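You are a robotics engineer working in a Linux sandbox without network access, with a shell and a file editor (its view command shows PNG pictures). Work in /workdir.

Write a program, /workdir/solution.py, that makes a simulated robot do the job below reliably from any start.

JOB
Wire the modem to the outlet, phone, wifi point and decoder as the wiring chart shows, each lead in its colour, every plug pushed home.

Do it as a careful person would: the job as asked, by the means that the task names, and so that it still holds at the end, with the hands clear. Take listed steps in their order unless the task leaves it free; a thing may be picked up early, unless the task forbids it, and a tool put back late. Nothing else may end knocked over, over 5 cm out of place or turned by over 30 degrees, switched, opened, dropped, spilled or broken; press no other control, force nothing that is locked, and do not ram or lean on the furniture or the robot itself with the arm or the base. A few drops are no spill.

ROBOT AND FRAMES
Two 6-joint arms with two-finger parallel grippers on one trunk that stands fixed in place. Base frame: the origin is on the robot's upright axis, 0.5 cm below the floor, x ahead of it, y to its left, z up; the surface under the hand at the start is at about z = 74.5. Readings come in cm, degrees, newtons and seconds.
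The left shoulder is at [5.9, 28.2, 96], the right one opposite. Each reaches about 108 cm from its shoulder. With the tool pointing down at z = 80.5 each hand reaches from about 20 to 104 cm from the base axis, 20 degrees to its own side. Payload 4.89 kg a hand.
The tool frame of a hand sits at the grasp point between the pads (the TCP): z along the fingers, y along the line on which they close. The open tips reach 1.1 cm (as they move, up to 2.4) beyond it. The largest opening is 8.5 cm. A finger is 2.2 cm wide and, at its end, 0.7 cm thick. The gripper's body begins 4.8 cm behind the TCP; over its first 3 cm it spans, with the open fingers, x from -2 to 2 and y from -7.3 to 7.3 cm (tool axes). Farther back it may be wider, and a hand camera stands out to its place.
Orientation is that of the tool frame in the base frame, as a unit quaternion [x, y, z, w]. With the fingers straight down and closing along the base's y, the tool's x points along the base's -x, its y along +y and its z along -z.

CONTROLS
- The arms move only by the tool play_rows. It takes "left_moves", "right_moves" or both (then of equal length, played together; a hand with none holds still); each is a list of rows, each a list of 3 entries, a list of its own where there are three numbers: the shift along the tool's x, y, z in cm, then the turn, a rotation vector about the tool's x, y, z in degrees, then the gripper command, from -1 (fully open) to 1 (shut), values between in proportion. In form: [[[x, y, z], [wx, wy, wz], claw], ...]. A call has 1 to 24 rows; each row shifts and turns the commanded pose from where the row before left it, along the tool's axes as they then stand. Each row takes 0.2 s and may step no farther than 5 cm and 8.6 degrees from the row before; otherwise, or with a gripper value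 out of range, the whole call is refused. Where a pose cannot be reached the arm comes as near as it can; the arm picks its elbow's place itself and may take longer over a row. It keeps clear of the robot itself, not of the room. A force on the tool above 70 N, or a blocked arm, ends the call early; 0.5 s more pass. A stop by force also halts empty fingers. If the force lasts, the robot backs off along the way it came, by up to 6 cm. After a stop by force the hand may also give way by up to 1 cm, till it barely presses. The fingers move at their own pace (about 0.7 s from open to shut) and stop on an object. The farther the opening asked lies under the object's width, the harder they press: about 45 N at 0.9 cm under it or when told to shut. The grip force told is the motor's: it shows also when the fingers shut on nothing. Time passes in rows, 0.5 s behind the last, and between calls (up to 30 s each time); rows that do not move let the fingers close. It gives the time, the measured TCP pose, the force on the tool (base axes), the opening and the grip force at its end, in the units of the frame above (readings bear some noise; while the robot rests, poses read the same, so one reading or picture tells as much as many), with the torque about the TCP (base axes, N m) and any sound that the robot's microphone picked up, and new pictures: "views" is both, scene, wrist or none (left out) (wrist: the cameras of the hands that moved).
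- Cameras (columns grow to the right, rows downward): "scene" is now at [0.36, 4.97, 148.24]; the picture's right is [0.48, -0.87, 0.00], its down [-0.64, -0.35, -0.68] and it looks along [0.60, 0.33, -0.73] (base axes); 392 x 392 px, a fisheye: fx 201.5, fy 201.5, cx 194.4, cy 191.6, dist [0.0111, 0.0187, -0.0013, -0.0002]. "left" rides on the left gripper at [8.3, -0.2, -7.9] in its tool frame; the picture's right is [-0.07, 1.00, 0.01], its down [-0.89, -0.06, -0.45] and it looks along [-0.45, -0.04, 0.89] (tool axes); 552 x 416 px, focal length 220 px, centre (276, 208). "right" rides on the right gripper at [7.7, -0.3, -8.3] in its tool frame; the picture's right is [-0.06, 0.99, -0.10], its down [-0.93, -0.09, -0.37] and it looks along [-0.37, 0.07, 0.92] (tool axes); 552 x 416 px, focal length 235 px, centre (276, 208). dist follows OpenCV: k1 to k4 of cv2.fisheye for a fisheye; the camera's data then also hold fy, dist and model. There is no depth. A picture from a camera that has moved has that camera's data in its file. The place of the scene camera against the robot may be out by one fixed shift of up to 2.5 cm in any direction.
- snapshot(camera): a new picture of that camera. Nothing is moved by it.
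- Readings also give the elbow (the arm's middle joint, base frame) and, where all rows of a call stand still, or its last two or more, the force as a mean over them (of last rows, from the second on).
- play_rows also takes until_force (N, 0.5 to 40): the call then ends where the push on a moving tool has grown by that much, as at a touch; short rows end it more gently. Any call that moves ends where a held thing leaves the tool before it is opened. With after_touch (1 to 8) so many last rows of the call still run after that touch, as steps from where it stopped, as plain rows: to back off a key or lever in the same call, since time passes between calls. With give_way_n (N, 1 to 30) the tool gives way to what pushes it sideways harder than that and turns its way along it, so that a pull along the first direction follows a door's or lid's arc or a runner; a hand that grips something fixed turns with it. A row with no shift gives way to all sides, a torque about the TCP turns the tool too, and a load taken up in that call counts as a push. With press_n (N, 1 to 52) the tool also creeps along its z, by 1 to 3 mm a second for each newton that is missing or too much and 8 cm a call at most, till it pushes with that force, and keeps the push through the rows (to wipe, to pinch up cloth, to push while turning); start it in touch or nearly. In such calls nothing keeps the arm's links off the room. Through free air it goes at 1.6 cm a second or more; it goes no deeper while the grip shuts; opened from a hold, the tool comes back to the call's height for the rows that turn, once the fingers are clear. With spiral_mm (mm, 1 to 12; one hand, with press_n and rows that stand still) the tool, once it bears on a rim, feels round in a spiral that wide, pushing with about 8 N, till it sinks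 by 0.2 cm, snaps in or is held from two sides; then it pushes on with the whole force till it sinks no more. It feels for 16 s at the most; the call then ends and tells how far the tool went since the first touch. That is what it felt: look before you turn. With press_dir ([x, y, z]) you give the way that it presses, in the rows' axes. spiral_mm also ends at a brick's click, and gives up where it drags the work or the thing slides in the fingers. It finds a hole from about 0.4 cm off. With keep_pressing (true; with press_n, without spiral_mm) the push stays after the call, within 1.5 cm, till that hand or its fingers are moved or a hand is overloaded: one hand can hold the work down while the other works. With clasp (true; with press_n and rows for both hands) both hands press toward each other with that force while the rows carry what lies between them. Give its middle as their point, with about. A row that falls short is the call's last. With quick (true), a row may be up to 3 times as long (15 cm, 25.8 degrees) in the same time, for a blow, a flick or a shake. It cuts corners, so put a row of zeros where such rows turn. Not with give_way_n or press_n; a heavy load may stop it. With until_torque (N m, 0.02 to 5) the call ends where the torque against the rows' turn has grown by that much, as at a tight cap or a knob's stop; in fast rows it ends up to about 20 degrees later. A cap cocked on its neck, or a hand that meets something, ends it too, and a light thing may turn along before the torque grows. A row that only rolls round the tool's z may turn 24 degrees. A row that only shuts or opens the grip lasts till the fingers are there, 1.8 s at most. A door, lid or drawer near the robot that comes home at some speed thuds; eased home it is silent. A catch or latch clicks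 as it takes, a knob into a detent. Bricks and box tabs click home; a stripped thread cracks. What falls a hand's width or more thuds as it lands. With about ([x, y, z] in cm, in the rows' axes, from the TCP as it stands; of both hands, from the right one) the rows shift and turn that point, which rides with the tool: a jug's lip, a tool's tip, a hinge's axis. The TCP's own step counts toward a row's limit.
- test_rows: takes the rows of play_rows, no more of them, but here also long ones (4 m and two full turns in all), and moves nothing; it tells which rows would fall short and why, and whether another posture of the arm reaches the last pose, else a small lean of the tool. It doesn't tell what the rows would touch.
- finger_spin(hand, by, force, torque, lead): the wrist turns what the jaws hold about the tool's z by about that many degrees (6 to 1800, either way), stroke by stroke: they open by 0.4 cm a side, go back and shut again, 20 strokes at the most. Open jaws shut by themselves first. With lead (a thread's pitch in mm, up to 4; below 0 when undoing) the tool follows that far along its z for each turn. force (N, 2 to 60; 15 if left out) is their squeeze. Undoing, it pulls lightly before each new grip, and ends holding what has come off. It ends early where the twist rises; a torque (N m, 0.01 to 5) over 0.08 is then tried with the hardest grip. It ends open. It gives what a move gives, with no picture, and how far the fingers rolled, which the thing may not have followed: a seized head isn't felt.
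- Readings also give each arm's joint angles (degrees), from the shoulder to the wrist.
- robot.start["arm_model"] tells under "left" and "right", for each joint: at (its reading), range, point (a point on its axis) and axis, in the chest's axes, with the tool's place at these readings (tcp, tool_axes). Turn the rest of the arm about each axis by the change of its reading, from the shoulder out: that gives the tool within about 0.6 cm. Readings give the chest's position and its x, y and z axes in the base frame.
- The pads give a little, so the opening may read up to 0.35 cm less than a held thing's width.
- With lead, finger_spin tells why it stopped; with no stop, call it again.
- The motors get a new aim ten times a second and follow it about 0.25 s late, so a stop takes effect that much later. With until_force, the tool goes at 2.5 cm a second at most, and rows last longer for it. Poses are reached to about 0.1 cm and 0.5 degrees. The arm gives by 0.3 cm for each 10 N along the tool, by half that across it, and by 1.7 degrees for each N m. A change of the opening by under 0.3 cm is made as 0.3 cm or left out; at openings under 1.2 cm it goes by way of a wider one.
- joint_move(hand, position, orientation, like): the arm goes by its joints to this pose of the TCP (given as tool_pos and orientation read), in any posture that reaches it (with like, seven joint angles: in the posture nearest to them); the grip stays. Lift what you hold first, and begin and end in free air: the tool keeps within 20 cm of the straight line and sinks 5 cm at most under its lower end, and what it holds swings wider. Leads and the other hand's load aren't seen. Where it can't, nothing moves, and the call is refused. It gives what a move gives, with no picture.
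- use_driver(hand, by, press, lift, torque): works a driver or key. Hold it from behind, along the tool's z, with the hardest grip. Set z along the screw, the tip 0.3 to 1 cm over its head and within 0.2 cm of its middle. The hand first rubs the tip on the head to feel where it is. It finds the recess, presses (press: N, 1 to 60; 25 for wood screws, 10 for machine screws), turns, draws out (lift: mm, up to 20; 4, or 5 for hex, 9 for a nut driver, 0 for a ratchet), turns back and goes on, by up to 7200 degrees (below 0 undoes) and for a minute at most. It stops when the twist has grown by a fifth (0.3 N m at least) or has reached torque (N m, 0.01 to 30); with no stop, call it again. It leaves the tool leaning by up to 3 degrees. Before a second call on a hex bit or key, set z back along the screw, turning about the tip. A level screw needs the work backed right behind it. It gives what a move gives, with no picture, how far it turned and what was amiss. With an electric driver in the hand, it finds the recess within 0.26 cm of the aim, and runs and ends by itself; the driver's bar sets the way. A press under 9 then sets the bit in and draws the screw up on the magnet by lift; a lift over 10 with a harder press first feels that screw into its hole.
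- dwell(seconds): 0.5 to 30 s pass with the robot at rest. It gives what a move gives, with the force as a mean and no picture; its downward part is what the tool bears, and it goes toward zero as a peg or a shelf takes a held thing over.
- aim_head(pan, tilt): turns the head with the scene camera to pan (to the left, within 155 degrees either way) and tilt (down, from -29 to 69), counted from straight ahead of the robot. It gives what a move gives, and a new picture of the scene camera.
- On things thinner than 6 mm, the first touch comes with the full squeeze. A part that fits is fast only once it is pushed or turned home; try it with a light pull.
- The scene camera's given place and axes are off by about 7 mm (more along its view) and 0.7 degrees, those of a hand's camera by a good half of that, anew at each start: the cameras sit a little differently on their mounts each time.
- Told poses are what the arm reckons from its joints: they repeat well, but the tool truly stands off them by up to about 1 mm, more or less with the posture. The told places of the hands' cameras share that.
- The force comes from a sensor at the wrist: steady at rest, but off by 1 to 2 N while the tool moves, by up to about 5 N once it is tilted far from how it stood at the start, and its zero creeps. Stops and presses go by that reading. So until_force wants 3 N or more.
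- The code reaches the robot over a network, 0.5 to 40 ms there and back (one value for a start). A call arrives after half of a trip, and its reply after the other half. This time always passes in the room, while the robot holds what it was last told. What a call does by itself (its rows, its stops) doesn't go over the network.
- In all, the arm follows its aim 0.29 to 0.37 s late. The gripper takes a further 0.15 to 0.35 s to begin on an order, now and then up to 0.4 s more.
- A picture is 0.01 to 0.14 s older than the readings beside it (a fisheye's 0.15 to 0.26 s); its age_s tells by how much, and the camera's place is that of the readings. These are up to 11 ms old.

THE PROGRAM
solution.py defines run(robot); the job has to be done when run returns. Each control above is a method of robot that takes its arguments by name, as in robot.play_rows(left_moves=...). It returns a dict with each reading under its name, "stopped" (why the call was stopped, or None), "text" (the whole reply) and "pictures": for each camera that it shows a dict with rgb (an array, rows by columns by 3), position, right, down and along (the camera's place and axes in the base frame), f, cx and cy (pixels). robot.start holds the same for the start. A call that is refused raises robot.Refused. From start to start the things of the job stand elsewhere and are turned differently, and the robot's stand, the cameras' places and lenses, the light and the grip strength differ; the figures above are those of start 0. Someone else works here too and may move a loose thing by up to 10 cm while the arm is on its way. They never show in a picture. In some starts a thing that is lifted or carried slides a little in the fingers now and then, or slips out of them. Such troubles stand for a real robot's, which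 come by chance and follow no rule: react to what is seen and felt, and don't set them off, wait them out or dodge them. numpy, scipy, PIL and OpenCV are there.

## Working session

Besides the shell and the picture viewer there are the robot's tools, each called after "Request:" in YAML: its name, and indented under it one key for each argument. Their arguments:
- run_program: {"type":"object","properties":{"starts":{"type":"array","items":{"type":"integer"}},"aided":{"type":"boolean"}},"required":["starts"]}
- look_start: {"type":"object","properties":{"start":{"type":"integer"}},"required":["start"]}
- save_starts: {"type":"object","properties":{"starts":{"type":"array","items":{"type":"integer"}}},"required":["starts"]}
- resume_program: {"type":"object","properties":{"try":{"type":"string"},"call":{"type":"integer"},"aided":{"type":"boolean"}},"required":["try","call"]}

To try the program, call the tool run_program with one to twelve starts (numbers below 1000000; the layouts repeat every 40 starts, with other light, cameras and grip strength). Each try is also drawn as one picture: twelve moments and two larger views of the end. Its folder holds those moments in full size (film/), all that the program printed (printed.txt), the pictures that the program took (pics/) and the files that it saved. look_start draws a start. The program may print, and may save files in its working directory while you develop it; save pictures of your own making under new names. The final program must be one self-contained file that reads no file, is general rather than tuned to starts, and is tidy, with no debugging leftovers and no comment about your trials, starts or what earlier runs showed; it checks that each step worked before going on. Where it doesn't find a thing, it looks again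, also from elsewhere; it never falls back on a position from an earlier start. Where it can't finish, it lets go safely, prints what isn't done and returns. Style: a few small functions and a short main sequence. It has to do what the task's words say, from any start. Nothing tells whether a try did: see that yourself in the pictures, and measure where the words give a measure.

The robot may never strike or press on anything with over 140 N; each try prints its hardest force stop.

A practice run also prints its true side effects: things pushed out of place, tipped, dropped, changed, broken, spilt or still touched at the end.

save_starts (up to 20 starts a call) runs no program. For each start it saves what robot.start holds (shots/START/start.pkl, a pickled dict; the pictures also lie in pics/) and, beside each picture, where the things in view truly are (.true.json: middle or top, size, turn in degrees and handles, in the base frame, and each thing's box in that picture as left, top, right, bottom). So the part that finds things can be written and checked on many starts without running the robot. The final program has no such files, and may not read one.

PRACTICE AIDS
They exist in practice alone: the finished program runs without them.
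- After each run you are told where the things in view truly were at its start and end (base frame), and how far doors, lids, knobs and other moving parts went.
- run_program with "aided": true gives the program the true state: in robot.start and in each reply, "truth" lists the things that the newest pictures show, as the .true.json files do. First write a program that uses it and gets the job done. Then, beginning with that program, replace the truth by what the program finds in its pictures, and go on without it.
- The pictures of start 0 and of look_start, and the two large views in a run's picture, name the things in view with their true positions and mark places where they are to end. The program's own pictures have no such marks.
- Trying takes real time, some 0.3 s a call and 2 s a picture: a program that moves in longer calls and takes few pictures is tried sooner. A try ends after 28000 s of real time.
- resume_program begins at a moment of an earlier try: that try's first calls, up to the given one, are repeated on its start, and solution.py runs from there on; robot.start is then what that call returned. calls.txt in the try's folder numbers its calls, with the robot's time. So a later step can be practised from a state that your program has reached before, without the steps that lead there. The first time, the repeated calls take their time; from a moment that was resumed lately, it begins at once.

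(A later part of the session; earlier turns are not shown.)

```bash
cd /workdir; cat dev/b_see.py; cat dev/z_dev.py
```

```text
LEAD_COLOURS = {"grey": (128, 120, 112), "green": (42, 122, 52), "blue": (24, 76, 128), "yellow": (200, 150, 38)}
GREY, YELLOW = 0, 3
OPPONENTS = np.array([[0.707, -0.707, 0], [0.408, 0.408, -0.816], [0.2, 0.2, 0.2]], np.float32)
HOUSINGS = {"modem": (11.5, 9.0, 6.3), "outlet": (4.5, 3.8, 7.6), "phone": (10.0, 4.8, 6.3),
            "decoder": (10.0, 5.6, 6.3), "wifi point": (6.5, 3.8, 11.3)}
NOSE, FRONT, REAR, HALF_WIDTH, HALF_HEIGHT = 2.33, 1.05, -1.35, 0.72, 0.67
random = np.random.default_rng(0)


class Bench:
    """The scale of the kit, its sockets, and the devices as boxes from one corner to the other."""

    def __init__(self, scale, sockets):
        self.scale, self.sockets, boxes = scale, sockets, []
        for name, (depth, half, height) in HOUSINGS.items():
            parts = [[(0, -half, 0), (depth, half, height)], [(depth / 2 - 1.3, -half - 2.3, 0), (depth / 2 + 1.3, half + 2.3, 0.3)]]
            if name == "phone":
                parts.append([(4.5, -2.4, height), (depth, 2.4, 19.5)])
            boxes += [sockets.get(name, Z) * [1, 1, 0] + scale * np.array(part) for part in parts]
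        self.boxes = np.array(boxes + [[(12, -30, 0), (30, 30, 60)]])
        self.home, self.last_seen = set(), []

    def seated_boxes(self):
        return [self.sockets[name] + [(-4.5, -0.8, -0.7), (0, 0.8, 0.7)] for name in self.home]

    def clears(self, points, margin=0.25):
        points, boxes = np.reshape(points, (-1, 1, 3)), np.array([*self.boxes, *self.seated_boxes()])
        return not ((points > boxes[:, 0] - margin) & (points < boxes[:, 1] + margin)).all(-1).any()


def colour_shares(rgb, table):
    """For each pixel, how far (0 to 1) it departs from the table's colour toward each lead's."""
    light = (table.mean(-1)[..., None, None] / 60 + 0.01) ** 0.7
    expected = (light * np.float32([*LEAD_COLOURS.values(), (0, 0, 0)]) - table[..., None, :]) @ OPPONENTS.T
    change = (rgb - table) @ OPPONENTS.T
    length = np.linalg.norm(expected, axis=-1) + 1e-3
    along = np.einsum("...ck,...k->...c", expected, change) / length
    likeness = np.exp(12 * (along / (np.linalg.norm(change, axis=-1, keepdims=True) + 1e-3) - 0.5))
    shares = np.clip(1.6 * along / (length + 8) - 0.25, 0, 1) * likeness / (likeness.sum(-1, keepdims=True) + 1)
    bleached = shares[..., GREY] * np.clip((rgb[..., 0] - np.float32(230)) / 15, 0, 1)
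    shares[..., GREY] -= 0.5 * bleached
    shares[..., YELLOW] += 0.7 * bleached
    return shares[..., :-1]


class Sight:
    """A view with its pixels told apart by the leads' colours."""

    def __init__(self, view, bench):
        self.view, self.scale = view, bench.scale
        devices = np.zeros(view.rgb.shape[:2], np.uint8)
        for box in bench.boxes:
            view.fill(devices, corners(*box.T), 1)
        free = np.float32((devices == 0) & (view.rgb.max(-1) > 35))[..., None]
        around = cv2.blur(np.dstack([free * view.rgb, free + 1e-3]), (51, 51))
        table = np.where(free, view.rgb, around[..., :3] / around[..., 3:]).astype(np.uint8)
        table = cv2.medianBlur(table, int(1500 / view.camera.at[2]) | 1).astype(np.float32)
        self.shares = np.ascontiguousarray(colour_shares(view.rgb, table))
        self.shares[devices > 0, GREY] *= 0.3
        for box in bench.seated_boxes():
            view.fill(self.shares, corners(*box.T), 0)
        tones = cv2.GaussianBlur(view.rgb @ OPPONENTS.T * np.float32([1, 1, 1.5]), None, 0.7)
        self.layers = [np.dstack([tones, share]) for share in np.moveaxis(self.shares, -1, 0)]


class Edge(NamedTuple):
    """A piece of a plug's outline. It runs along the plug's axis (x) and out from it (in half widths of its part)."""
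    part: int
    x: tuple
    out: tuple
    weight: float
    facing: int = 0
    nearer: tuple = (0, 0)  # how much nearer than the axis it lies when seen from behind and from ahead


BODY, METAL, ROUND = range(3)
OUTLINE = Edge(*map(np.array, zip(
    Edge(METAL, (NOSE - 0.1, NOSE - 0.1), (0.1, 0.7), 0.3, 1, (0.3, -0.3)),
    Edge(METAL, (FRONT + 0.35, NOSE - 0.3), (1, 1), 0.6),
    Edge(BODY, (FRONT, FRONT), (0.1, 0.8), 0.5, 1, (0.62, 0.4)),
    Edge(BODY, (0, FRONT - 0.25), (1, 1), 0.7),
    Edge(BODY, (REAR + 0.25, -0.3), (1, 1), 0.7),
    Edge(BODY, (REAR, REAR), (0.68, 0.88), 0.3, -1, (-0.62, 0.62)),
    Edge(ROUND, (REAR - 0.3, REAR - 1.3), (0.41, 0.25), 0.7),
    Edge(ROUND, (REAR - 1.5, REAR - 2.3), (0.23, 0.23), 0.3))))
SECTIONS = np.transpose([(0.58, 0.51, 0.11), (0.55, 0.28, 0), (0, 0, 1)])
CORE = corners((-1.0, -0.15, 0.7), (-0.45, 0, 0.45), [0])


def plug_scores(sight, colour, poses, slack):
    """How well the sight shows a plug at each of the poses (x, y, z, yaw, roll, pitch); about 1 for a plain one."""
    along, across, up = turn(poses[:, 3:]).transpose(2, 0, 1)
    eye = sight.view.camera.at - poses[:, :3]
    aside = unit(np.cross(eye, along))
    seen_axes = sight.scale * np.stack([along, aside, np.cross(along, aside)], 1)

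    def sample(points):
        return sight.view.sample(sight.layers[colour], poses[:, None, :3] + points @ seen_axes)

    turned = abs(np.stack([np.sum(aside * across, 1), np.sum(aside * up, 1)], 1))
    halves = (turned @ SECTIONS[:2] + SECTIONS[2])[:, OUTLINE.part]
    nearer = OUTLINE.nearer.T[(np.sum(eye * along, 1) > 0).astype(int)]
    margin = slack + 0.006 * np.linalg.norm(eye[0])
    merit = 0
    for side in (-1, 1):
        inside, outside = (
            sample(np.stack(np.broadcast_arrays(
                np.linspace(*OUTLINE.x.T, 4) + step * OUTLINE.facing,
                side * (np.linspace(*OUTLINE.out.T, 4) * halves[:, None] + step * (OUTLINE.facing == 0)),
                nearer[:, None]), -1).reshape(len(poses), -1, 3)).reshape(len(poses), 4, -1, 4).mean(1)
            for step in (-margin, margin))
        contrast = np.linalg.norm((inside - outside)[..., :3], axis=-1)
        merit += contrast / (contrast + 25) + (OUTLINE.part != METAL) * (0.7 * inside[..., 3] - 0.5 * outside[..., 3])
    return np.average(merit / 2, 1, OUTLINE.weight) * np.sqrt(0.05 + sample(CORE)[..., 3].mean(1))


class Plug(NamedTuple):
    score: float
    pose: Pose
    colour: int


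def likeliest(plugs):
    return max(plugs, key=lambda plug: plug.score)


def fit_plug(sights, colour, guess, spread):
    """The plug that the sights best show within about spread of the guess."""
    best = np.array([[*guess.at, *angles_of(guess.axes)]])
    for shrink in np.geomspace(1, 0.02, 12):
        count = int(150 + 900 * shrink)
        trials = best[random.integers(len(best), size=count)] + shrink * random.normal(size=(count, 6)) * spread
        trials = np.vstack([best, trials])
        trials[:, 4:] = np.clip(trials[:, 4:], -50, 50)
        scores = np.mean([plug_scores(sight, colour, trials, 0.15 * shrink) for sight in sights], 0)
        best = trials[np.argsort(-scores)[:count // 20]]
    return Plug(scores.max(), pose(best[0, :3], *best[0, 3:]), colour)


def plan_view(centre, reach, cell, height):
    """A level grid of points around centre."""
    x, y = np.meshgrid(centre[0] + span(reach, cell), centre[1] + span(reach, cell), indexing="ij")
    return np.dstack([x, y, np.full_like(x, height)])


def loose_plugs(sight):
    """What looks like a plug lying on the table, the likeliest first."""
    grid = plan_view(sight.view.camera.at, 0.8 * sight.view.camera.at[2], 0.2, HALF_HEIGHT * sight.scale)
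    shares = cv2.GaussianBlur(sight.view.sample(sight.shares, grid), None, 1.0)
    thick = cv2.erode(shares.sum(-1), cv2.getStructuringElement(cv2.MORPH_ELLIPSE, (5, 5)))
    found = []
    for colour in range(len(LEAD_COLOURS)):
        blobs = cv2.GaussianBlur(thick * shares[..., colour], None, 2.0) * (grid[..., 0] < 9)
        peaks = (blobs == cv2.dilate(blobs, np.ones((7, 7)))) & (blobs > 0.08)
        for seed in grid[peaks][np.argsort(-blobs[peaks])[:8]]:
            rough = fit_plug([sight], colour, pose(seed), [0.7, 0.7, 0, 150, 0, 0]).pose
            found += [fit_plug([sight], colour, guess, [0.7, 0.7, 0, 10, 0, 0])
                      for guess in (rough, rough.then(pose([-0.3, 0, 0], 180)))]
    return distinct(found)


def distinct(plugs):
    """The plugs, the likeliest first, without those that lie on a likelier one."""
    kept = []
    for plug in sorted(plugs, key=lambda plug: -plug.score):
        rivals = [other for other in kept if other.colour == plug.colour or other.score > plug.score + 0.25]
        if all((abs(other.pose.inverse().place(plug.pose.at))[:2] > [3, 1.1]).any() for other in rivals):
            kept.append(plug)
    return kept


# ---- development only ----
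import pickle, traceback
np.set_printoptions(suppress=True,precision=2,linewidth=200)
LOG=[]; SHOTS=[]; TRUTH=[]; PICS=[]; NAMES=list(LEAD_COLOURS)
def fmt(x):
    if isinstance(x,Plug):
        t=[(np.linalg.norm(p.at-x.pose.at),p) for n,p in TRUTH if n==NAMES[x.colour]]
        e=''
        if t:
            d,p=min(t,key=lambda a:a[0]); e='(ok)' if d<.25 and p.axes[:,0]@x.pose.axes[:,0]>.995 else f'(true {fmt(p)})' if d<2 else '(FALSE)'
        return f'{NAMES[x.colour]}:{x.score:.2f}@{fmt(x.pose)}{e}'
    if isinstance(x,Pose):
        return ','.join(f'{v:.2f}' for v in x.at)+'/'+','.join(f'{v:.0f}' for v in angles_of(x.axes))
    if isinstance(x,Arm):
        return f"{fmt(x.hand)} F{x.force.round().astype(int)} op{x.opening} {x.reply.get('heard') or ''} {str(x.reply['stopped'] or '')[:90]}"
    return f'{x:.2f}' if isinstance(x,(float,np.floating)) else str(x)
def log(*a): LOG.append(' '.join(map(fmt,a)))
def log_move(arm,goal,moved,options):
    if (not moved and not options) or (moved and np.linalg.norm(arm.hand.at-goal.at)>.6): log('  SHORT',goal,arm)
def _look(self):
    r=self.robot.snapshot(camera=self.name); p=r['pictures'][self.name]
    TRUTH[:]=[(t['name'].split()[0],self.frame.then(pose(t['centre'],t['yaw']+90,0,t['tilt']-90))) for t in r.get('truth',[]) if t['name'].endswith('plug')]
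    SHOTS.append(dict(arm=self.name,frame=tuple(self.frame),err=tuple(self.mount_error),hand=tuple(self.hand),opening=self.opening,truth=[(n,tuple(q)) for n,q in TRUTH],line=len(LOG),home=set(B.home) if BENCH else set(),t=r.get('t')))
    return View(p,self.frame,self.mount_error)
Arm.look=_look
def truth_held(arm):
    arm.look()
    return min((arm.hand.inverse().then(p) for n,p in TRUTH),key=lambda p:np.linalg.norm(p.at),default=None)
HELD=[None]
def log_held(h): HELD[0]=h
def log_picture(sights,plug,cord,grasp,R=12):
    v=sights[0].view; g=plan_view(plug.pose.place((12-R)*X),R,R/150,.6)[::-1,::-1]
    im=v.sample(v.rgb,g)[...,::-1].copy(); px=lambda p:tuple(int(round(c)) for c in ((g[0,0]-p)/R*150)[1::-1])
    for c in cord: cv2.circle(im,px(c.at),1,(255,0,255),-1)
    cv2.line(im,px(plug.pose.at),px(plug.pose.place([2.3,0,0])),(0,0,255))
    if grasp:
        for s in (-1,1): cv2.polylines(im,[np.int32([px(grasp.hand.place([x,s*(grasp.opening/2+y),-TIP])) for x,y in ((-1.1,0),(1.1,0),(1.1,.7),(-1.1,.7))])],True,(255,255,0))
    cv2.putText(im,f'{len(PICS)} {NAMES[plug.colour]} {plug.score:.2f}',(3,14),0,.5,(255,255,255)); PICS.append(im); log('  picture',len(PICS)-1)
def log_end(arms,bench):
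    global BENCH,B; BENCH=(bench.scale,bench.sockets); B=bench
def verdict():
    """last true sighting of each socket"""
    out={}
    for m in SHOTS:
        l=LOG[m['line']] if m['line']<len(LOG) else ''
        for c,ends in enumerate(WIRING):
            for e in ends:
                if l.startswith(f'  socket {e} '):
                    d=[p[0]-B.sockets[e] for n,p in m['truth'] if n==NAMES[c]]; d=[x[0] for x in d if abs(x[1:]).max()<.4 and x[0]>-3]
                    out[e]=round(float(d[0]),2) if d else None
    return {e:out.get(e) for e in B.sockets if out.get(e) is None or out[e]<-1.45}
_run=run; BENCH=None
def run(robot):
    try: _run(robot)
    except Exception: print(traceback.format_exc()[-700:])
    if BENCH: print('missing',*sorted(set(B.sockets)-B.home) or '-','truly',*[k+(f'={v}' if v else '') for k,v in verdict().items()] or '-','tries',sum(l.startswith('TRY') for l in LOG))
    open('log.txt','w').write('\n'.join(LOG)+'\n'); pickle.dump((SHOTS,BENCH),open('shots.pkl','wb'))
    if PICS:
        P=PICS+[PICS[0]*0]*(-len(PICS)%5); cv2.imwrite('grasps.jpg',np.vstack([np.hstack(P[i:i+5]) for i in range(0,len(P),5)]))
```

```bash
cd /workdir; sed -n 1,300p dev/c_act.py
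```

```text
def overhead(arm, eye, yaw=0.0):
    """The pose with the fingers straight down that puts the arm's camera at eye."""
    return pose(eye, yaw).then(pose(-arm.camera.at))


def call_up(arms, suits):
    """The arm that suits best (the lowest value), with the other one parked."""
    arm, other = sorted(arms, key=suits)
    other.park()
    return arm


WIRING = [("DSL", "outlet"), ("PHONE", "phone"), ("LAN 1", "wifi point"), ("LAN 2", "decoder")]
SURVEY = corners((-15, -28, -43), (0, 14, -14, 30, -30, 46, -46), [29])


def search(arms, bench, colour, count, doubted):
    """Looks over the table, first where the lead was last seen, till it has seen that many of its plugs."""
    hint = np.mean([plug.pose.at for plug in bench.last_seen if plug.colour == colour] or [SURVEY[0]], 0)
    stations = [eye for eye in SURVEY + random.uniform(-1, 1, SURVEY.shape) * [1, 4, 1]
                if any(arm.reaches(overhead(arm, eye)) for arm in arms)]
    found = []
    for index, eye in enumerate(sorted(stations, key=lambda eye: np.linalg.norm((eye - hint)[:2]))):
        arm = call_up(arms, lambda arm: (not arm.reaches(overhead(arm, eye)), np.linalg.norm(arm.hand.at - eye)))
        seen = [plug._replace(score=plug.score - 0.25 * nearness(plug.pose.at, doubted, 1.5))
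                for plug in loose_plugs(Sight(arm.look_from(overhead(arm, eye)), bench))
                if bench.clears(plug.pose.at) and abs(plug.pose.at[1]) < 58]
        log("  survey", arm.name, eye, *seen)
        bench.last_seen += [plug for plug in seen if plug.score > 0.8]
        found = distinct(found + [plug for plug in seen if plug.colour == colour and plug.score > 0.35])
        if sum(plug.score > 0.8 - 0.03 * index for plug in found) >= count:
            break
    bench.last_seen = [plug for plug in bench.last_seen if plug.colour != colour] + found[:count]
    return found[:count]


def nearness(point, others, radius):
    return sum(np.exp(-np.sum((point - other)[:2] ** 2) / radius ** 2) for other in others)


def close_up_poses(arm, plug):
    """Two poses to look at the plug from, nearer to the arm where it would not reach them."""
    for back in (0, 3, 6):
        middle = np.array([min(plug.at[0] - 3, -14) - back, plug.at[1] + back * arm.side, 20])
        pair = [overhead(arm, middle + side * 4 * heading(bearing(plug.axes[:, 1]))) for side in (-1, 1)]
        if all(map(arm.reaches, pair)):
            break
    return pair


def close_up(arm, bench, rough):
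    """Two sights from either side of the plug, and the plug as they show it."""
    sights = [Sight(arm.look_from(hand), bench) for hand in close_up_poses(arm, rough.pose)]
    guesses = [rough.pose.then(pose([x, 0, 0], yaw)) for x, yaw in ((0, 0), (-1, 0), (1, 0), (0, 180))]
    flat = likeliest(fit_plug(sights, rough.colour, guess, [0.6, 0.6, 0, 10, 0, 0]) for guess in guesses)
    free = likeliest(fit_plug(sights, rough.colour, flat.pose.shifted(lift * Z), [0.3 + lift / 3] * 2 + [0.7, 8, 25, 12])
                     for lift in (0, 1, 2.5))
    raised = free.pose.at[2] > flat.pose.at[2] + 0.2 and free.score > flat.score + 0.1
    log("  close", arm.name, flat, free, raised)
    return sights, free._replace(pose=free.pose.shifted(-0.2 * Z)) if raised else flat


def trace_cord(sights, plug, length):
    """Poses along the cord, a centimetre apart, each pointing toward the plug."""
    at, yaw, path = plug.pose.place([-2.4, 0, 0]), bearing(plug.pose.axes[:, 0]), []
    turns, climbs, _ = corners(span(40, 4), span(0.6, 0.15), [0]).T
    while len(path) < length:
        path.append(pose(at, yaw))
        rays = at + np.arange(0.5, 2.6, 0.25)[:, None, None] * (climbs[:, None] * Z - heading(yaw + turns))
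        rays[..., 2] = np.maximum(rays[..., 2], 0.3)
        seen = np.mean([[sight.view.sample(sight.shares, rays + side * heading(yaw + 90))[..., plug.colour]
                         for side in (-0.2, 0, 0.2)] for sight in sights], (0, 1, 2))
        best = np.argmax(seen - 0.002 * abs(turns) - 0.15 * abs(climbs + 0.15))
        if seen[best] - 0.002 * abs(turns[best]) < 0.15 and len(path) > 2:
            break
        at, yaw = rays[2, best], yaw + turns[best]
    return path


def clutter_gauge(sights, plug, cord):
    """A function that tells for points how surely (0 to 1) something but this plug and cord lies or hangs there."""
    parts = [(plug.pose, (REAR - 0.15, FRONT + 0.15), HALF_WIDTH + 0.1, HALF_HEIGHT),
             (plug.pose, (-2.6, NOSE + 0.2), 0.65, 0.4), *((piece, (-0.8, 0.8), 0.45, 0.2) for piece in cord)]
    images = []
    for sight in sights:
        own = np.zeros_like(sight.shares)
        for part, ends, y, z in parts:
            sight.view.fill(own, part.place(sight.scale * corners(ends, (-y, y), (-z, z))),
                            [float(colour in (plug.colour, GREY)) for colour in range(len(LEAD_COLOURS))])
        images.append(np.minimum(np.sum(sight.shares * (1 - own), -1), 1))

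    def gauge(points):
        lying, hanging = ([sight.view.sample(image, points * [1, 1, 0] + height * Z) for sight, image in zip(sights, images)]
                          for height in (0.5, 2.5))
        return np.maximum(np.max(lying, 0), np.min(hanging, 0))
    return gauge


def hand_shape(opening):
    """Points on the outside of the gripper and its camera, in the hand's frame."""
    heights = np.arange(-TIP, 20, 0.6)
    half_x = np.interp(heights, [-TIP, 1, 2.7, 7.8, 9, 16, 17], [1.1, 1.1, 1.5, 2.0, 3.9, 4.2, 6])
    half_y = np.interp(heights, [-TIP, 0, 2.7, 6.5, 9, 10, 16, 17],
                       [opening / 2 + 0.7, opening / 2 + 1.5, opening / 2 + 3.2, 6.5, 6.5, 4.3, 4.2, 6])
    rings = [corners((-x, 0, x), (-y, 0, y), [z]) for x, y, z in zip(half_x, half_y, heights)]
    return np.vstack(rings + [corners((-11, -8, -5), (-3, 0, 3), (7.3, 12))])


TIP = 2.35


class Grasp(NamedTuple):
    cost: float
    hand: Pose
    opening: float
    pluggable: bool
    run_up: float = 0.0

    @property
    def landing(self):
        """Where the fingers come down, to slide back from there."""
        return self.hand.shifted(self.run_up * heading(bearing(self.hand.axes[:, 0])))


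def hand_over(spot, roll, pitch, opening, height=0.0):
    """The hand's pose with its fingertips either side of spot, as low as the table lets them."""
    axes = turn([bearing(spot.axes[:, 0]), roll, pitch])
    lowest = 0.15 + abs(axes[2, :2]) @ [1.1, opening / 2 + 0.6]
    return Pose(np.array([*spot.at[:2], max(lowest, height)]) + TIP * axes[:, 2], axes)


def body_grasps(plug, extra):
    """The ways to take the plug so that it can be plugged in."""
    for (along, run_up, drawback), opening, (roll, pitch) in itertools.product(
            ((-0.55, 0, 0.1), (-1.1, 0, 0.22), (-0.55, 2.6, 0.38), (-0.55, 4.4, 0.5)),
            (2.8, 2.1), ((0, 15), (0, 4), (0, 30), (10, 8), (-10, 8))):
        spot = plug.pose.then(pose(along * X))
        cost = extra + drawback + 0.06 * (2.8 - opening) + 0.01 * abs(roll) + 0.003 * abs(pitch - 15)
        yield Grasp(cost, hand_over(spot, roll, pitch, opening, spot.at[2] - 0.3), opening, True, run_up)


def moving_grasps(piece, width, extra):
    """The ways to take a piece of the lead just to move it."""
    for skew, flip, pitch, aside in itertools.product((0, -25, 25), (0, 180), (5, 30, 50), (0, -0.4, 0.4)):
        opening = width + 1.4 + 0.03 * abs(skew)
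        cost = extra + 0.006 * abs(skew) + 0.004 * pitch + 0.1 * abs(aside) + 0.0002 * flip
        spot = piece.then(pose(aside * Y, skew + flip))
        yield Grasp(cost, hand_over(spot, 0, pitch, opening, spot.at[2] - 1.9 + 0.75 * width), opening, False)


def cord_grasps(sights, colour, piece, extra):
    """The ways to take a piece of cord; they cost more where it is not plain to see."""
    line = piece.place(span(1, 0.25)[None, :, None] * X)
    seen = np.mean([sight.view.sample(sight.shares, line)[..., colour] for sight in sights])
    return moving_grasps(piece, CORD_WIDTH, extra + max(0.7 - seen, 0))


def plug_grasps(sights, plug, cord, clutter, tries):
    """All ways to take the plug. A plug under a cord is not lifted, and the more tries, the less a detour pays."""
    covered = 6 * np.mean(clutter(plug.pose.place(corners(span(1.6, 0.2) - 0.6, span(0.8, 0.2), [0]))[None]) > 0.55)
    detour = 0.55 + 0.1 * tries
    log("  covered", covered)
    yield from body_grasps(plug, covered)
    for along in (0, 0.9):
        yield from moving_grasps(plug.pose.then(pose(along * X)), 2 * HALF_WIDTH, detour + covered - 0.1)
    for index, piece in enumerate(cord[1:]):
        yield from cord_grasps(sights, plug.colour, piece, detour + 0.02 * index)


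CORD_WIDTH = 0.6


def choose_grasp(arm, bench, options, cord, clutter, failed):
    """The cheapest grasp that the arm can make without meeting a device, or None."""
    prints = np.array([grasp.landing.place(corners(span(1.2, 0.4), span(1, 0.15) * (grasp.opening / 2 + 0.7), [-TIP]))
                       for grasp in options])
    line = cKDTree(np.vstack([piece.place(span(0.4, 0.2)[:, None] * X)[:, :2] for piece in cord]))
    room = line.query(prints.reshape(len(options), 7, -1, 3)[:, :, [0, 3, -4, -1], :2])[0].min((1, 2))
    costs = 5 * clutter(prints).mean(1) + 3 * np.maximum(0.5 - room, 0) + [
        grasp.cost + 0.5 * nearness(under.mean(0), failed, 1.4) for grasp, under in zip(options, prints)]
    for index in np.argsort(costs):
        grasp = options[index]
        shape = hand_shape(grasp.opening)
        if all(arm.reaches(hand) and bench.clears(hand.place(shape)) for hand in (grasp.landing, grasp.hand)):
            log("  grasp", grasp.cost, costs[index], grasp.hand, grasp.opening, grasp.pluggable, grasp.run_up)
            failed.append(prints[index].mean(0))
            return grasp
    return None


def wide_sights(arm, bench, x, y):
    """Three sights that take in a whole lead."""
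    return [Sight(arm.look_from(overhead(arm, [x + ahead, y + aside, 26])), bench)
            for ahead, aside in ((0, -4), (0, 4), (-7, 0))]


def far_grasp(arm, bench, sights, plug, length, failed):
    """The cord as traced from the plug, what lies around it, and a grasp about that far along it."""
    cord = trace_cord(sights, plug, length + 5)
    clutter = clutter_gauge(sights, plug, cord[-16:])
    options = [grasp for index, piece in enumerate(cord[15:], 15)
               for grasp in cord_grasps(sights, plug.colour, piece, 0.03 * abs(index - length))]
    grasp = options and choose_grasp(arm, bench, options, cord, clutter, failed)
    log_picture(sights, plug, cord, grasp, 25)
    return cord, clutter, grasp


def pick(arm, grasp):
    """Closes the fingers at the grasp. True if they hold one thing."""
    arm.open(grasp.opening)
    if not arm.go(grasp.landing.shifted(11 * Z)):
        return False
    if arm.go(grasp.landing.shifted(2 * Z), until_force=8):
        arm.go(grasp.landing, 0.4, until_force=8)
    if grasp.run_up and np.linalg.norm(arm.hand.at - grasp.landing.at) < 0.2:
        arm.go(grasp.hand, 0.4, until_force=6)
    if np.linalg.norm(arm.hand.at - grasp.hand.at) > 0.6:
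        log("  blocked", arm)
        return False
    arm.grip(0)
    log("  gripped", arm)
    return 0.1 < arm.opening < 2.15


def lifted(hand, height):
    """The way up to that height and then away from the devices."""
    above = hand.shifted(max(height - hand.at[2], 1.5) * Z)
    return [above] + [above.shifted((-8 - hand.at[0]) * X)] * int(hand.at[0] > -7)


def shake_off(arm):
    """Takes the hand gently farther from the sockets than a cord reaches, working the fingers if one hangs on."""
    start = arm.hand
    for _ in range(6):
        arm.open(WIDE)
        if arm.go(arm.parking(arm.side), until_force=7):
            arm.snagged = False
            return
        log("  hooked", arm)
        arm.go(start, until_force=7)
        arm.grip(0)
    raise GiveUp(f"a cord is caught on the {arm.name} hand")


def let_go(arm):
    """Opens the fingers a little and takes the hand up and away from the devices."""
    if arm.claw == 1:
        arm.grip(max(arm.opening + 1.0, 2.4))
    for goal in lifted(arm.hand, 14):
        arm.snagged |= not arm.go(goal, until_force=7)
    if arm.snagged:
        shake_off(arm)


def carry(arm, *goals):
    """Moves what is held through the poses. False if it snags or slips out."""
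    for goal in goals:
        if not arm.go(goal, until_force=7) or arm.opening < 0.1:
            log("  carry stopped", arm)
            arm.snagged |= arm.opening > 0.1
            return False
    return True


def lay_down(arm, goal):
    """Carries what is held over to the goal and lowers it there."""
    if carry(arm, *lifted(arm.hand, goal.at[2] + 4.5), goal.shifted(4.5 * Z)):
        arm.go(goal.shifted(0.5 * Z), until_force=5)
        return True
    return False


def at_socket(bench, socket, held):
    """The hand's pose at which the nose of the held plug meets the mouth of the socket."""
    return pose(bench.sockets[socket] - NOSE * bench.scale * X).then(held.inverse())


USUAL_HOLD = hand_over(pose([-0.55, 0, 0]), 0, 15, 2.8).inverse().then(pose(HALF_HEIGHT * Z))


def hold_of(arm, plug):
    """The plug's pose in the hand: the fingers have centred and squared it."""
    held = arm.hand.inverse().then(plug.pose)
    return pose(held.at * [1, 0, 1], pitch=angles_of(held.axes)[2])


def sits_square(arm, bench):
    """Whether the fingers lie on the plug's sides. It is thinner the other way and thicker across its edges."""
    return abs(arm.opening / bench.scale - 2 * HALF_WIDTH) < 0.06


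def square_up(arm, helper, bench, held, colour):
    """Has the other hand take the held plug by its nose and roll it. True once it sits in the usual hold."""
    middle = np.mean([bench.sockets[end] for end in WIRING[colour]], 0)
    shown = pose(middle + [-22, 0, 11], -80 * arm.side, pitch=36)
    if not carry(arm, *lifted(arm.hand, 12), shown.then(held.inverse())):
        return False
    plug = arm.hand.then(held)
```

```bash
cd /workdir; sed -n 301,600p dev/c_act.py
```

```text
    log("  shown", arm, held, truth_held(arm))
    nose = helper.frame.then(arm.frame.inverse()).then(plug).then(pose((FRONT + 0.35 + TIP) * X, 180, pitch=90))
    helper.open(2.8)
    if helper.go(nose.then(pose(5 * Z))) and helper.go(nose, until_force=5):
        for way in (1, -1, -1, 1):
            helper.grip(0)
            if helper.opening < 0.3:
                break
            arm.grip(3.2)
            angle = way * (35 if helper.opening > 1.25 * bench.scale else 90)
            helper.roll(angle)
            arm.go(plug.then(USUAL_HOLD.inverse()))
            log("  rolled", angle, helper)
            arm.grip(0)
            helper.grip(2.8)
            helper.roll(-angle)
            log("  regripped", arm, truth_held(arm))
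            if sits_square(arm, bench):
                break
    helper.go(helper.hand.then(pose(8 * Z)))
    helper.park()
    return carry(arm, pose(arm.hand.at, -80 * arm.side, pitch=15)) and sits_square(arm, bench)


def push_home(arm, bench, socket, mouth):
    """Pushes the held plug in from the socket's mouth, feeling for the way if need be. True once it snaps."""
    def stuck(least, most=np.inf):
        return not arm.snapped and arm.opening > 1.1 and least < arm.hand.at[0] - mouth.at[0] < most

    arm.snapped = False
    arm.go(mouth.shifted(X), 0.15, until_force=5)
    for surely_in in (0.52, 1.2):
        if stuck(-1):
            arm.push(14)
            log("  pushed", arm.hand.at - mouth.at, arm)
        if stuck(-1, surely_in):
            arm.push(12, spiral_mm=8)
            log("  spiral", arm.hand.at - mouth.at, arm)
        for force in FORCES:
            if stuck(0.2):
                arm.push(force, 4, keep_pressing=True)
                log("  push", force, arm.hand.at - mouth.at, arm)
    if stuck(0.8):
        push_from_behind(arm, at_socket(bench, socket, USUAL_HOLD))
    arm.push(1)
    return arm.snapped


FORCES = (28, 40, 52)


def push_from_behind(arm, mouth):
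    """Takes a plug that is too stiff for the fingers' friction by its boot, so that they bear on its back."""
    arm.push(1)
    arm.grip(2.0)
    arm.go(mouth.shifted([-1.7, 0, -0.35]))
    arm.grip(0)
    log("  boot", arm)
    for force in (14, *FORCES, max(FORCES)):
        if not arm.snapped and arm.opening > 0.55:
            arm.push(force, 4, keep_pressing=True)
            log("  behind", arm.hand.at - mouth.at, arm)


def plug_in(arm, bench, socket, held):
    """Brings the held plug to the socket and pushes it home. If that fails, it is drawn back."""
    mouth = at_socket(bench, socket, held)
    if not (arm.reaches(mouth) and bench.clears(mouth.place(hand_shape(1.5)) + 1.2 * X, 0)
            and carry(arm, *lifted(arm.hand, mouth.at[2] + 1.8), mouth.shifted([-6, 0, 1.8]))):
        return
    log("  in hand", held, truth_held(arm))
    if carry(arm, mouth.shifted([-1.5, 0, 0.3]), mouth.shifted(-0.5 * X)) and push_home(arm, bench, socket, mouth):
        bench.home.add(socket)
    else:
        arm.go(arm.hand.shifted(-3 * X), 0.3, until_force=40)


def clear_spots(bench, plug, clutter, socket, taut):
    """Poses on the table to which the plug can be drawn, the best first. taut stretches a seated cord that far."""
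    places = corners(np.arange(-38, -10, 1.5), span(45, 1.5), [0])
    moved, aside = np.linalg.norm(places - plug.pose.at, axis=1), abs(places - bench.sockets[socket])[:, 1]
    anchor = plug.pose.place(-14 * X)
    costs = 0.01 * abs(moved - 8) + 0.1 * np.maximum(14 - np.linalg.norm(places - anchor, axis=1), 0)
    for root in (bench.sockets[end] - 8 * X for end in WIRING[plug.colour] if end in bench.home):
        stretched = np.linalg.norm(places - root, axis=1)
        if taut:
            anchor, costs = root, 0.02 * abs(stretched - taut)
        costs += 0.3 * np.maximum(stretched - (taut or 32) - 2, 0) + 0.005 * aside
    costs += 0.2 * np.maximum(5 - moved, 0) + 0.004 * aside
    spots = [pose(at, bearing(at - anchor)) for at in places]
    costs += 4 * clutter(np.array([spot.place(corners(span(3.6, 0.4), span(3.6, 0.4), [0.5])) for spot in spots])).mean(1)
    return [spots[index] for index in np.argsort(costs)]


def takers(arms, bench, socket):
    """The arms that can work at the socket."""
    mouth = at_socket(bench, socket, USUAL_HOLD)
    return [arm for arm in arms if arm.reaches(mouth, 3)] or [min(arms, key=lambda arm: arm.stretch(mouth)[0])]


def lay_out(arms, arm, bench, plug, socket, grasp, clutter, taut):
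    """Lays the held plug where an arm can take it to its socket, or tows it out by its cord."""
    hold = pose(plug.pose.at * [1, 1, 0], bearing(plug.pose.axes[:, 0])).inverse().then(grasp.hand)
    if np.linalg.norm(hold.at[:2]) > 10:
        way = unit(unit((grasp.hand.at - plug.pose.at) * [1, 1, 0]) - 1.2 * X)
        goals = (grasp.hand._replace(at=np.clip(grasp.hand.at + way * far, [-34, -46, 0], [0, 46, 10])) for far in (14, 10, 6))
    else:
        able = takers(arms, bench, socket)
        goals = (spot.then(hold) for spot in clear_spots(bench, plug, clutter, socket, taut)
                 if abs(bearing(spot.axes[:, 0])) < 135
                 and any(taker.reaches(spot.then(USUAL_HOLD.inverse()), 7) for taker in able))
    goal = next(filter(arm.reaches, goals), grasp.hand)
    log("  shift to", goal)
    if not lay_down(arm, goal) and arm.opening > 0.1:
        lay_down(arm, grasp.hand)


def next_end(bench, plugs, sockets, failed):
    """The plug to take next and its socket, paired and ordered so that the cord need not cross itself."""
    if len(plugs) < 2:
        return plugs[0], sockets[0]
    left = plugs[0].pose.axes[:, 1] + plugs[1].pose.axes[:, 1]
    pairs = zip(sorted(plugs, key=lambda plug: plug.pose.at @ left), sorted(sockets, key=lambda name: bench.sockets[name][1]))
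    return max(pairs, key=lambda pair: pair[0].pose.at[0] + 60 * min(pair[0].score, 0.9)
               - 20 * int(nearness(pair[0].pose.at, failed, 10) / 2))


def arm_for(arms, bench, plug, socket):
    """The arm that can best take the plug and, if possible, bring it to the socket."""
    def suits(arm):
        hand = plug.pose.then(USUAL_HOLD.inverse())
        takes = all(map(arm.reaches, [hand.shifted(8 * Z), *close_up_poses(arm, plug.pose)]))
        return not (takes and arm in takers(arms, bench, socket)), not takes, arm.stretch(hand)[0]
    return call_up(arms, suits)


def shows_plug(arm, bench, colour, socket, snapped):
    """Whether two sights from above both show a plug of that colour standing out of the socket."""
    mouth = bench.sockets[socket]
    yaw = min((-90, 90), key=lambda yaw: arm.stretch(overhead(arm, mouth, yaw))[0])
    sights = [Sight(arm.look_from(overhead(arm, mouth + [-6, 0, 21] + aside * heading(yaw), yaw)), bench)
              for aside in (-8, 2)]
    boots = mouth - heading(span(6, 2))[:, None] * np.arange(2.6, 4, 0.2)[:, None]
    share = np.min([sight.view.sample(sight.shares, boots)[..., colour] for sight in sights], 0).mean(1).max()
    log("  socket", socket, Plug(share, pose(mouth - 1.1 * X), colour))
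    hole = sweep([sight.view for sight in sights], WHITE_SOCKET, mouth, (0.12, 0.2, 0.3))[0]
    return share > 0.3 or snapped and colour == GREY and hole < 0.8


def secure(arms, bench, colour, socket):
    """Looks whether the socket holds its plug. One that was not heard to snap is pushed home."""
    snapped = socket in bench.home
    bench.home.discard(socket)
    mouth = at_socket(bench, socket, USUAL_HOLD)
    arm = call_up(arms, lambda arm: (not arm.reaches(mouth, 6), not arm.reaches(mouth), np.linalg.norm(arm.hand.at - mouth.at)))
    present = shows_plug(arm, bench, colour, socket, snapped)
    if present and not snapped:
        if pick(arm, Grasp(0, mouth.shifted(0.6 * X), 2.4, True)):
            push_home(arm, bench, socket, mouth)
        let_go(arm)
        present = shows_plug(arm, bench, colour, socket, arm.snapped)
    if present:
        bench.home.add(socket)


def handle(arms, arm, bench, sights, plug, socket, failed):
    """Takes the plug and plugs it in, or lays it out for a better grasp. False if it cannot be got at."""
    cord = trace_cord(sights, plug, 30)
    clutter = clutter_gauge(sights, plug, cord)
    options = list(plug_grasps(sights, plug, cord, clutter, len(failed)))
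    grasp = choose_grasp(arm, bench, options, cord, clutter, failed)
    log_picture(sights, plug, cord, grasp)
    if not grasp:
        return False
    if pick(arm, grasp):
        if grasp.pluggable and arm.opening > 1.1 and arm in takers(arms, bench, socket):
            held, helper = hold_of(arm, plug), next(other for other in arms if other is not arm)
            if sits_square(arm, bench):
                plug_in(arm, bench, socket, held)
            if socket not in bench.home and arm.opening > 1.1 and square_up(arm, helper, bench, held, plug.colour):
                plug_in(arm, bench, socket, USUAL_HOLD)
        if socket not in bench.home and arm.opening > 0.1:
            lay_out(arms, arm, bench, plug, socket, grasp, clutter, 0 if grasp.pluggable else 32)
    at_mouth = np.linalg.norm(arm.hand.at - bench.sockets[socket]) < 10
    let_go(arm)
    if at_mouth and socket not in bench.home:
        secure(arms, bench, plug.colour, socket)
    return True


def draw_out(arms, bench, colour, socket, failed):
    """Follows the cord from its seated plug and draws its far end, which is out of sight, into the open."""
    seated = Plug(1, pose(bench.sockets[next(end for end in WIRING[colour] if end != socket)] - 1.1 * X), colour)
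    arm = call_up(arms, lambda arm: arm.stretch(seated.pose)[0])
    log("TRY draw", arm.name, 0)
    sights = wide_sights(arm, bench, -22, seated.pose.at[1])
    cord, clutter, grasp = far_grasp(arm, bench, sights, seated, 42, failed)
    if grasp and pick(arm, grasp):
        length = np.argmin([np.linalg.norm(piece.at - grasp.hand.at) for piece in cord])
        end = Plug(0, cord[length].then(pose([0, 0, 0], 180)), colour)
        lay_out(arms, arm, bench, end, socket, grasp, clutter, 0.55 * length)
    let_go(arm)


def set_aside(arms, bench, colour):
    """Lifts a lead that lies on the wrong side by its middle and lays it where no wired cord will cover it."""
    side, doubted, failed = np.sign(bench.sockets[WIRING[colour][1]][1]), [], []
    for _ in range(3):
        plugs = search(arms, bench, colour, 1, doubted)
        x, y, _ = plugs[0].pose.place(-12 * X) if plugs else np.zeros(3)
        if y * side > -2 or x < -29:
            return
        arm = call_up(arms, lambda arm: arm.side * side)
        log("TRY aside", arm.name, 0)
        sights = wide_sights(arm, bench, min(x - 3, -15), np.clip(y, -36, 36))
        plug = fit_plug(sights, colour, plugs[0].pose, [0.6, 0.6, 0, 10, 0, 0])
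        *_, grasp = far_grasp(arm, bench, sights, plug, 25, failed)
        if not grasp:
            doubted.append(plug.pose.at)
        elif pick(arm, grasp):
            lead = pose(grasp.hand.at * [1, 1, 0], bearing(plug.pose.at - grasp.hand.at))
            lane = pose([-20 - 6 * colour, arm.parking(0.5 * arm.side).at[1], 0], 85 * side)
            goal = lane.then(lead.inverse().then(grasp.hand))
            if not carry(arm, arm.hand.shifted(15 * Z), arm.hand.shifted([-8, 0, 33]), goal.shifted([0, 22 * side, 31]),
                         goal.shifted([0, 21 * side, 24]), goal.shifted(0.8 * Z)):
                carry(arm, arm.hand.shifted((grasp.hand.at[2] + 1 - arm.hand.at[2]) * Z))
        let_go(arm)


def try_plug(arms, bench, colour, sockets, doubted, failed):
    """Handles one loose plug of the lead. False if none is made out."""
    plugs = search(arms, bench, colour, len(sockets), doubted)
    if not plugs:
        return False
    rough, socket = next_end(bench, plugs, sockets, failed)
    arm = arm_for(arms, bench, rough, socket)
    log("TRY", socket, arm.name, max(a.reply["t"] for a in arms))
    sights, plug = close_up(arm, bench, rough)
    plain = plug.score > 0.65 - 0.1 * min(nearness(rough.pose.at, doubted, 1.5), 2)
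    if not (plain and handle(arms, arm, bench, sights, plug, socket, failed)):
        doubted.append(rough.pose.at)
        return False
    if socket in bench.home:
        failed.clear()
    return True


def wire(arms, bench, colour):
    """Plugs in both ends of a lead."""
    doubted, failed = [], []
    for _ in range(12):
        sockets = [name for name in WIRING[colour] if name not in bench.home]
        if sockets and not try_plug(arms, bench, colour, sockets, doubted, failed) and len(sockets) == 1:
            draw_out(arms, bench, colour, sockets[0], failed)


def measure_bench(arms):
    guess, scales, sockets = find_modem(arms), [], {}
    for arm in arms:
        arm.frame = guess.inverse()
    for arm, other in (arms, arms[::-1]):
        other.park()
        scale, found = survey_side(arm)
        scales.append(scale)
        sockets.update(found)
    return Bench(np.mean(scales), sockets)


def run(robot):
    arms = [Arm(robot, "left", 1), Arm(robot, "right", -1)]
    bench = measure_bench(arms)
    log_end(arms, bench)
    for colour in range(len(WIRING)):
        for later in range(len(WIRING) - 1, colour, -1):
            set_aside(arms, bench, later)
        wire(arms, bench, colour)
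    for _ in range(2):
        for socket in sorted(bench.home, key=lambda name: bench.sockets[name][1]):
            secure(arms, bench, next(c for c, ends in enumerate(WIRING) if socket in ends), socket)
        if len(bench.home) == len(bench.sockets):
            break
        for colour in range(len(WIRING)):
            wire(arms, bench, colour)
    for arm in arms:
        arm.park()
```

```bash
cd /workdir; cat dev/s.sh dev/plan.py dev/rec.py dev/resume.py dev/ed.py; ls runs | tail -15
```

```text
python3 /workdir/dev/show.py "$@" | sed -E 's/\(true[^)]*\)//; s/ [0-9.]+\/[0-9.]+ #/ #/; s/ (p|28|40):[0-9.]+ (28:[0-9.]+ )?(40:[0-9.]+ )?SNAP/ SNAP/g; s/ +stopped in row [0-9]+ \([a-z ]*\)://' | cut -c1-${W:-190}
"""plan views of the surveys before given tries: plan.py out run:t,t,t ..."""
from rec import *
ims=[]
for arg in sys.argv[2:]:
    name,ks=arg.split(':'); r=Run(name); T=r.lines('TRY'); S=r.lines('  survey')
    for k in map(int,ks.split(',')):
        ls=[l for l in S if (T[k-1] if k else 0)<l<T[k]][:6]
        g=plan_view([-20,0],41,.22,.5)[::-1,::-1][50:320]; acc=np.zeros((*g.shape[:2],3),np.uint8); best=np.full(g.shape[:2],1e9)
        I=[r.at(l)[-1] for l in ls]+r.at(T[k]+1)[:2]
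        for i in I:
            v=r.view(i); im=v.sample(v.rgb,g); d=np.linalg.norm((g-v.camera.at-5*X)[...,:2],axis=-1)+1000*(im.max(-1)<25)+100*(v.camera.at[2]<26)
            acc[d<best]=im[d<best]; best=np.minimum(best,d)
        acc=cv2.convertScaleAbs(acc[...,::-1].copy(),alpha=1.3); cv2.putText(acc,f'{name[9:]}:{k}',(3,262),0,.6,(255,255,255),2); ims.append(acc)
mont(ims,'/workdir/v/'+sys.argv[1],4)
"""recorded runs"""
import pickle,glob,sys,re,os
sys.path.insert(0,'/workdir'); sys.path.insert(0,'/workdir/dev')
src=''.join(open('/workdir/dev/'+f).read() for f in ('a_core.py','b_see.py','c_act.py','z_dev.py')); exec(src)
from cam import loadpic
from mont import mont
class Run:
    def __init__(s,name):
        s.dir=d='/workdir/runs/'+name; s.name=name
        s.shots,b=pickle.load(open(d+'/shots.pkl','rb')); s.bench=Bench(*b) if b else None
        s.files=sorted([f for f in glob.glob(d+'/pics/*.png') if not os.path.basename(f).startswith('000')],key=lambda f:int(os.path.basename(f).split('_')[0]))
        s.log=open(d+'/log.txt').read().split('\n')
    def view(s,i):
        m=s.shots[i]; return View(loadpic(s.files[i]),Pose(*m['frame']),Pose(*m['err']))
    def truth(s,i): return [(n,Pose(*p)) for n,p in s.shots[i]['truth']]
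    def at(s,line): return [i for i,m in enumerate(s.shots) if m['line']==line and i<len(s.files)]
    def lines(s,key): return [i for i,l in enumerate(s.log) if l.startswith(key)]
def parse(t):
    m=re.search(r'(\w+):([\d.-]+)@([^/]+)/([-\d,]+)',t); return Plug(float(m[2]),pose(eval(m[3]),*eval(m[4])),NAMES.index(m[1]))
def runs(pat): return [Run(os.path.basename(d)) for d in sorted(glob.glob('/workdir/runs/'+pat))]
def fake_arms(r):
    class R: start=pickle.load(open('/workdir/shots/0/start.pkl','rb'))
    out=[]
    for n,s in(('left',1),('right',-1)):
        a=Arm.__new__(Arm); a.robot,a.name,a.side=R,n,s
        i=max(i for i,m in enumerate(r.shots[:len(r.files)]) if m['arm']==n); m=r.shots[i]; a.frame=Pose(*m['frame']); a.camera=Pose(*m['hand']).inverse().then(r.view(i).camera); out.append(a)
    return out
"""resume.py RUN TRY 'code': writes a solution.py that restores the bench and runs code; prints the call to resume at"""
import sys,pickle,os,numpy as np
run,k,code=sys.argv[1],int(sys.argv[2]),sys.argv[3]; d='/workdir/runs/'+run
shots,b=pickle.load(open(d+'/shots.pkl','rb')); L=open(d+'/log.txt').read().split('\n')
l=[i for i,x in enumerate(L) if x.startswith('TRY')][k]
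n=max(i for i,m in enumerate(shots) if m['line']<=l)
calls=[x.split() for x in open(d+'/calls.txt')]; c=[int(x[0]) for x in calls if x[3]=='snapshot'][n]
fr={m['arm']:[[np.asarray(a).tolist() for a in m[q]] for q in('frame','err')] for m in shots}
model=pickle.load(open('/workdir/shots/0/start.pkl','rb'))['arm_model']
model={s:{'point':np.asarray(model[s]['point']).tolist()} for s in('left','right')}
os.system('sh /workdir/dev/build.sh')
open('/workdir/solution.py','a').write(f'''
def _run(robot):
    global FORCES
    robot.start.setdefault('arm_model',{model})
    arms=[Arm(robot,"left",1),Arm(robot,"right",-1)]
    for a in arms: a.frame,a.mount_error=[Pose(*map(np.array,p)) for p in {fr}[a.name]]
    bench=Bench({float(b[0])},{{n:np.array(v) for n,v in { {n:v.tolist() for n,v in b[1].items()} }.items()}}); bench.home=set({list(shots[n]['home'])})
    log_end(arms,bench)
    {code}
''')
print('call',c-1)
class Ed:
    def __init__(s,f): s.f='/workdir/dev/'+f; s.s=open(s.f).read()
    def sub(s,a,b):
        assert s.s.count(a)==1,(s.s.count(a),a)
        s.s=s.s.replace(a,b)
    def between(s,a,b,new):
        i=s.s.index(a); j=s.s.index(b,i) if b else len(s.s); s.s=s.s[:i]+new+s.s[j:]
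    def __enter__(s): return s
    def __exit__(s,t,*a):
        if t is None: open(s.f,'w').write(s.s)
016_start23
016_start26
016_start7
017_start15
017_start16
017_start22
017_start23
017_start24
017_start25
017_start28
017_start29
017_start30
017_start31
017_start32
017_start33
```

```bash
cd /workdir; sh dev/s.sh 017_start25 0 24; echo; sh dev/s.sh 017_start29; ls runs/017_start25
```

```text
0 s6 aside l #0
1 s7 aside l #1
2 s4 aside l #2
3 s3 DSL r 0.88@-5.0,-16.8,0.7/38 body #3 op1.48 HELD 0.6,0.0,-2.3/0,0,-15 true 0.7,0.0,-2.1/0,0,-21 SNAP
4 s1 outlet r 1.07@-2.4,-21.9,0.7/-13 body #4 op1.48 shift -11.2,12.4,2.7/81,0,15
5 s3 outlet l 0.88@-11.1,13.5,2.2/83,-21,-0 body #5 op1.48 SNAP
6 s3 aside l #6
7 s6 aside l #7
8 s4 aside l #8
9 s1 aside l cord #9 op0.4 !carry stopped -32.1,23.4,3.8/-84,0,5 F[0 0 0] op0.4 the force on the tool chang
10 s5 phone l 0.85@-11.8,-0.6,0.7/-86 body #10 op1.48 SNAP
11 s1 PHONE l 0.90@-22.6,5.1,0.7/-88 body #11 op1.48 HELD 0.6,-0.0,-2.3/0,0,-15 true 0.8,0.0,-2.0/-1,0,-15 SNAP
12 s1 aside l #12
13 s3 aside l #13
14 s5 aside l #14
15 s1 LAN 1 l 1.02@-27.7,-2.3,0.7/-96 body #15 !blocked -27.6,-1.2,3.3/-96,0,15 F[0 1 0] op2.8 the force on the tool changed by
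16 s1 LAN 1 l 1.02@-27.7,-2.3,0.7/-97 body-slide #16 op1.48 SNAP
17 s2 wifi point r 1.13@-36.0,-9.2,0.7/-132 body #17 op1.48 SNAP
18 s8 decoder l 0.71@-4.5,18.8,0.7/-96 cov0.08 cord #18 op1.48 shift -16.2,-3.5,2.7/70,0,30 !carry stopped -4.7,16.8,6.8/84,0,30 F[ 0  1 -4] op1.5 the force on the tool cha
19 s10 LAN 2 l 0.25@12.0,38.4,0.7/88(FALSE)
20 s5 LAN 2 l 0.69@-3.9,18.1,0.7/-86 body #19 op1.48 shift -15.6,-0.5,2.9/-107,10,8 !carry stopped -4.4,18.9,6.3/-86,10,8 F[-1  0 -6] op1.5 the force on the tool ch
21 s12 LAN 2 l 0.38@9.1,38.8,4.0/-135,24,21(FALSE)
22 s5 LAN 2 l 0.51@-3.7,18.1,0.7/-93
23 s6 LAN 2 l 0.45@-3.7,18.1,0.7/-93

0 s10 aside l cord #0 op0.35
1 s25 DSL r 0.97@-3.9,3.4,0.7/74 body #1 op1.52 p:0.34 s:0.49 SNAP
2 s1 outlet l 0.92@-8.3,12.9,0.7/52 body #2 op1.44 SNAP
3 s12 phone l 0.86@-15.9,14.1,0.7/-97 body #3 op1.44 HELD 0.4,0.0,-2.8/0,0,-15 true 0.1,0.0,-2.4/180,0,21 p:0.6 28:0.62 40:0.76 52:1.92 p:1.92 28:1.97 40:2.03 52:2.06 boo0.0 sock phone 0.33@
4 s1 PHONE l 0.90@-16.7,17.9,0.7/-115 body #4 op1.44 HELD 0.5,-0.0,-2.3/0,0,-15 true 0.6,0.0,-2.2/-180,0,15 SNAP
5 s4 wifi point r 1.06@-28.2,1.1,0.7/89 cord #5 op0.39 shift -22.7,-5.2,2.6/54,0,5
6 s1 wifi point r 1.13@-20.2,-1.4,0.7/56 body #6 op1.44 SNAP
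7 s1 LAN 1 r 1.07@-27.1,-5.9,0.7/98 body #7 op1.44 SNAP
8 s49 LAN 2 r 0.56@-32.8,-0.4,0.7/-84 sock phone 0.00@-1.16F
9 s190 phone l 0.73@-1.8,16.5,0.7/50 body #8 op1.44 HELD 0.6,0.0,-2.3/0,0,-15 true 0.5,-0.0,-2.3/-180,0,14 SNAP
10 s42 LAN 2 r 0.56@-32.8,-0.5,0.7/-83
11 s58 LAN 2 r 0.11@4.4,-10.4,0.7/-16(FALSE)
12 s63 LAN 2 r 0.55@-32.8,-0.5,0.7/-84 body #9 op1.44 SNAP
13 s21 draw r cord #10 op0.39 shift -11.0,-22.7,2.6/80,0,5
14 s16 decoder r 0.29@-11.4,-8.3,0.7/-150(FALSE)
15 s0 draw r cord #11 op0.31 shift -12.6,0.2,2.6/-54,0,5
16 s9 decoder r 0.56@-21.1,-20.5,0.7/-105
17 s0 draw r #12
18 s21 draw r #13 sock LAN 0.53@-1.10
19 s8 decoder r 0.55@-21.1,-20.5,0.7/-105
20 s0 draw r #14
21 s21 draw r #15
22 s14 decoder r 0.30@-7.0,-5.5,0.7/149(FALSE)
23 s0 draw r #16
24 s21 draw r #17
25 s21 draw r #18
26 s21 draw r #19
27 s15 decoder r 0.58@-21.1,-20.5,0.7/-105 cov0.24 body-slide #20 op1.36 SQUARE rol0.74 reg1.44 SNAP
calls.txt
film
film.png
grasps.jpg
log.txt
pics
printed.txt
shots.pkl
solution.py
```

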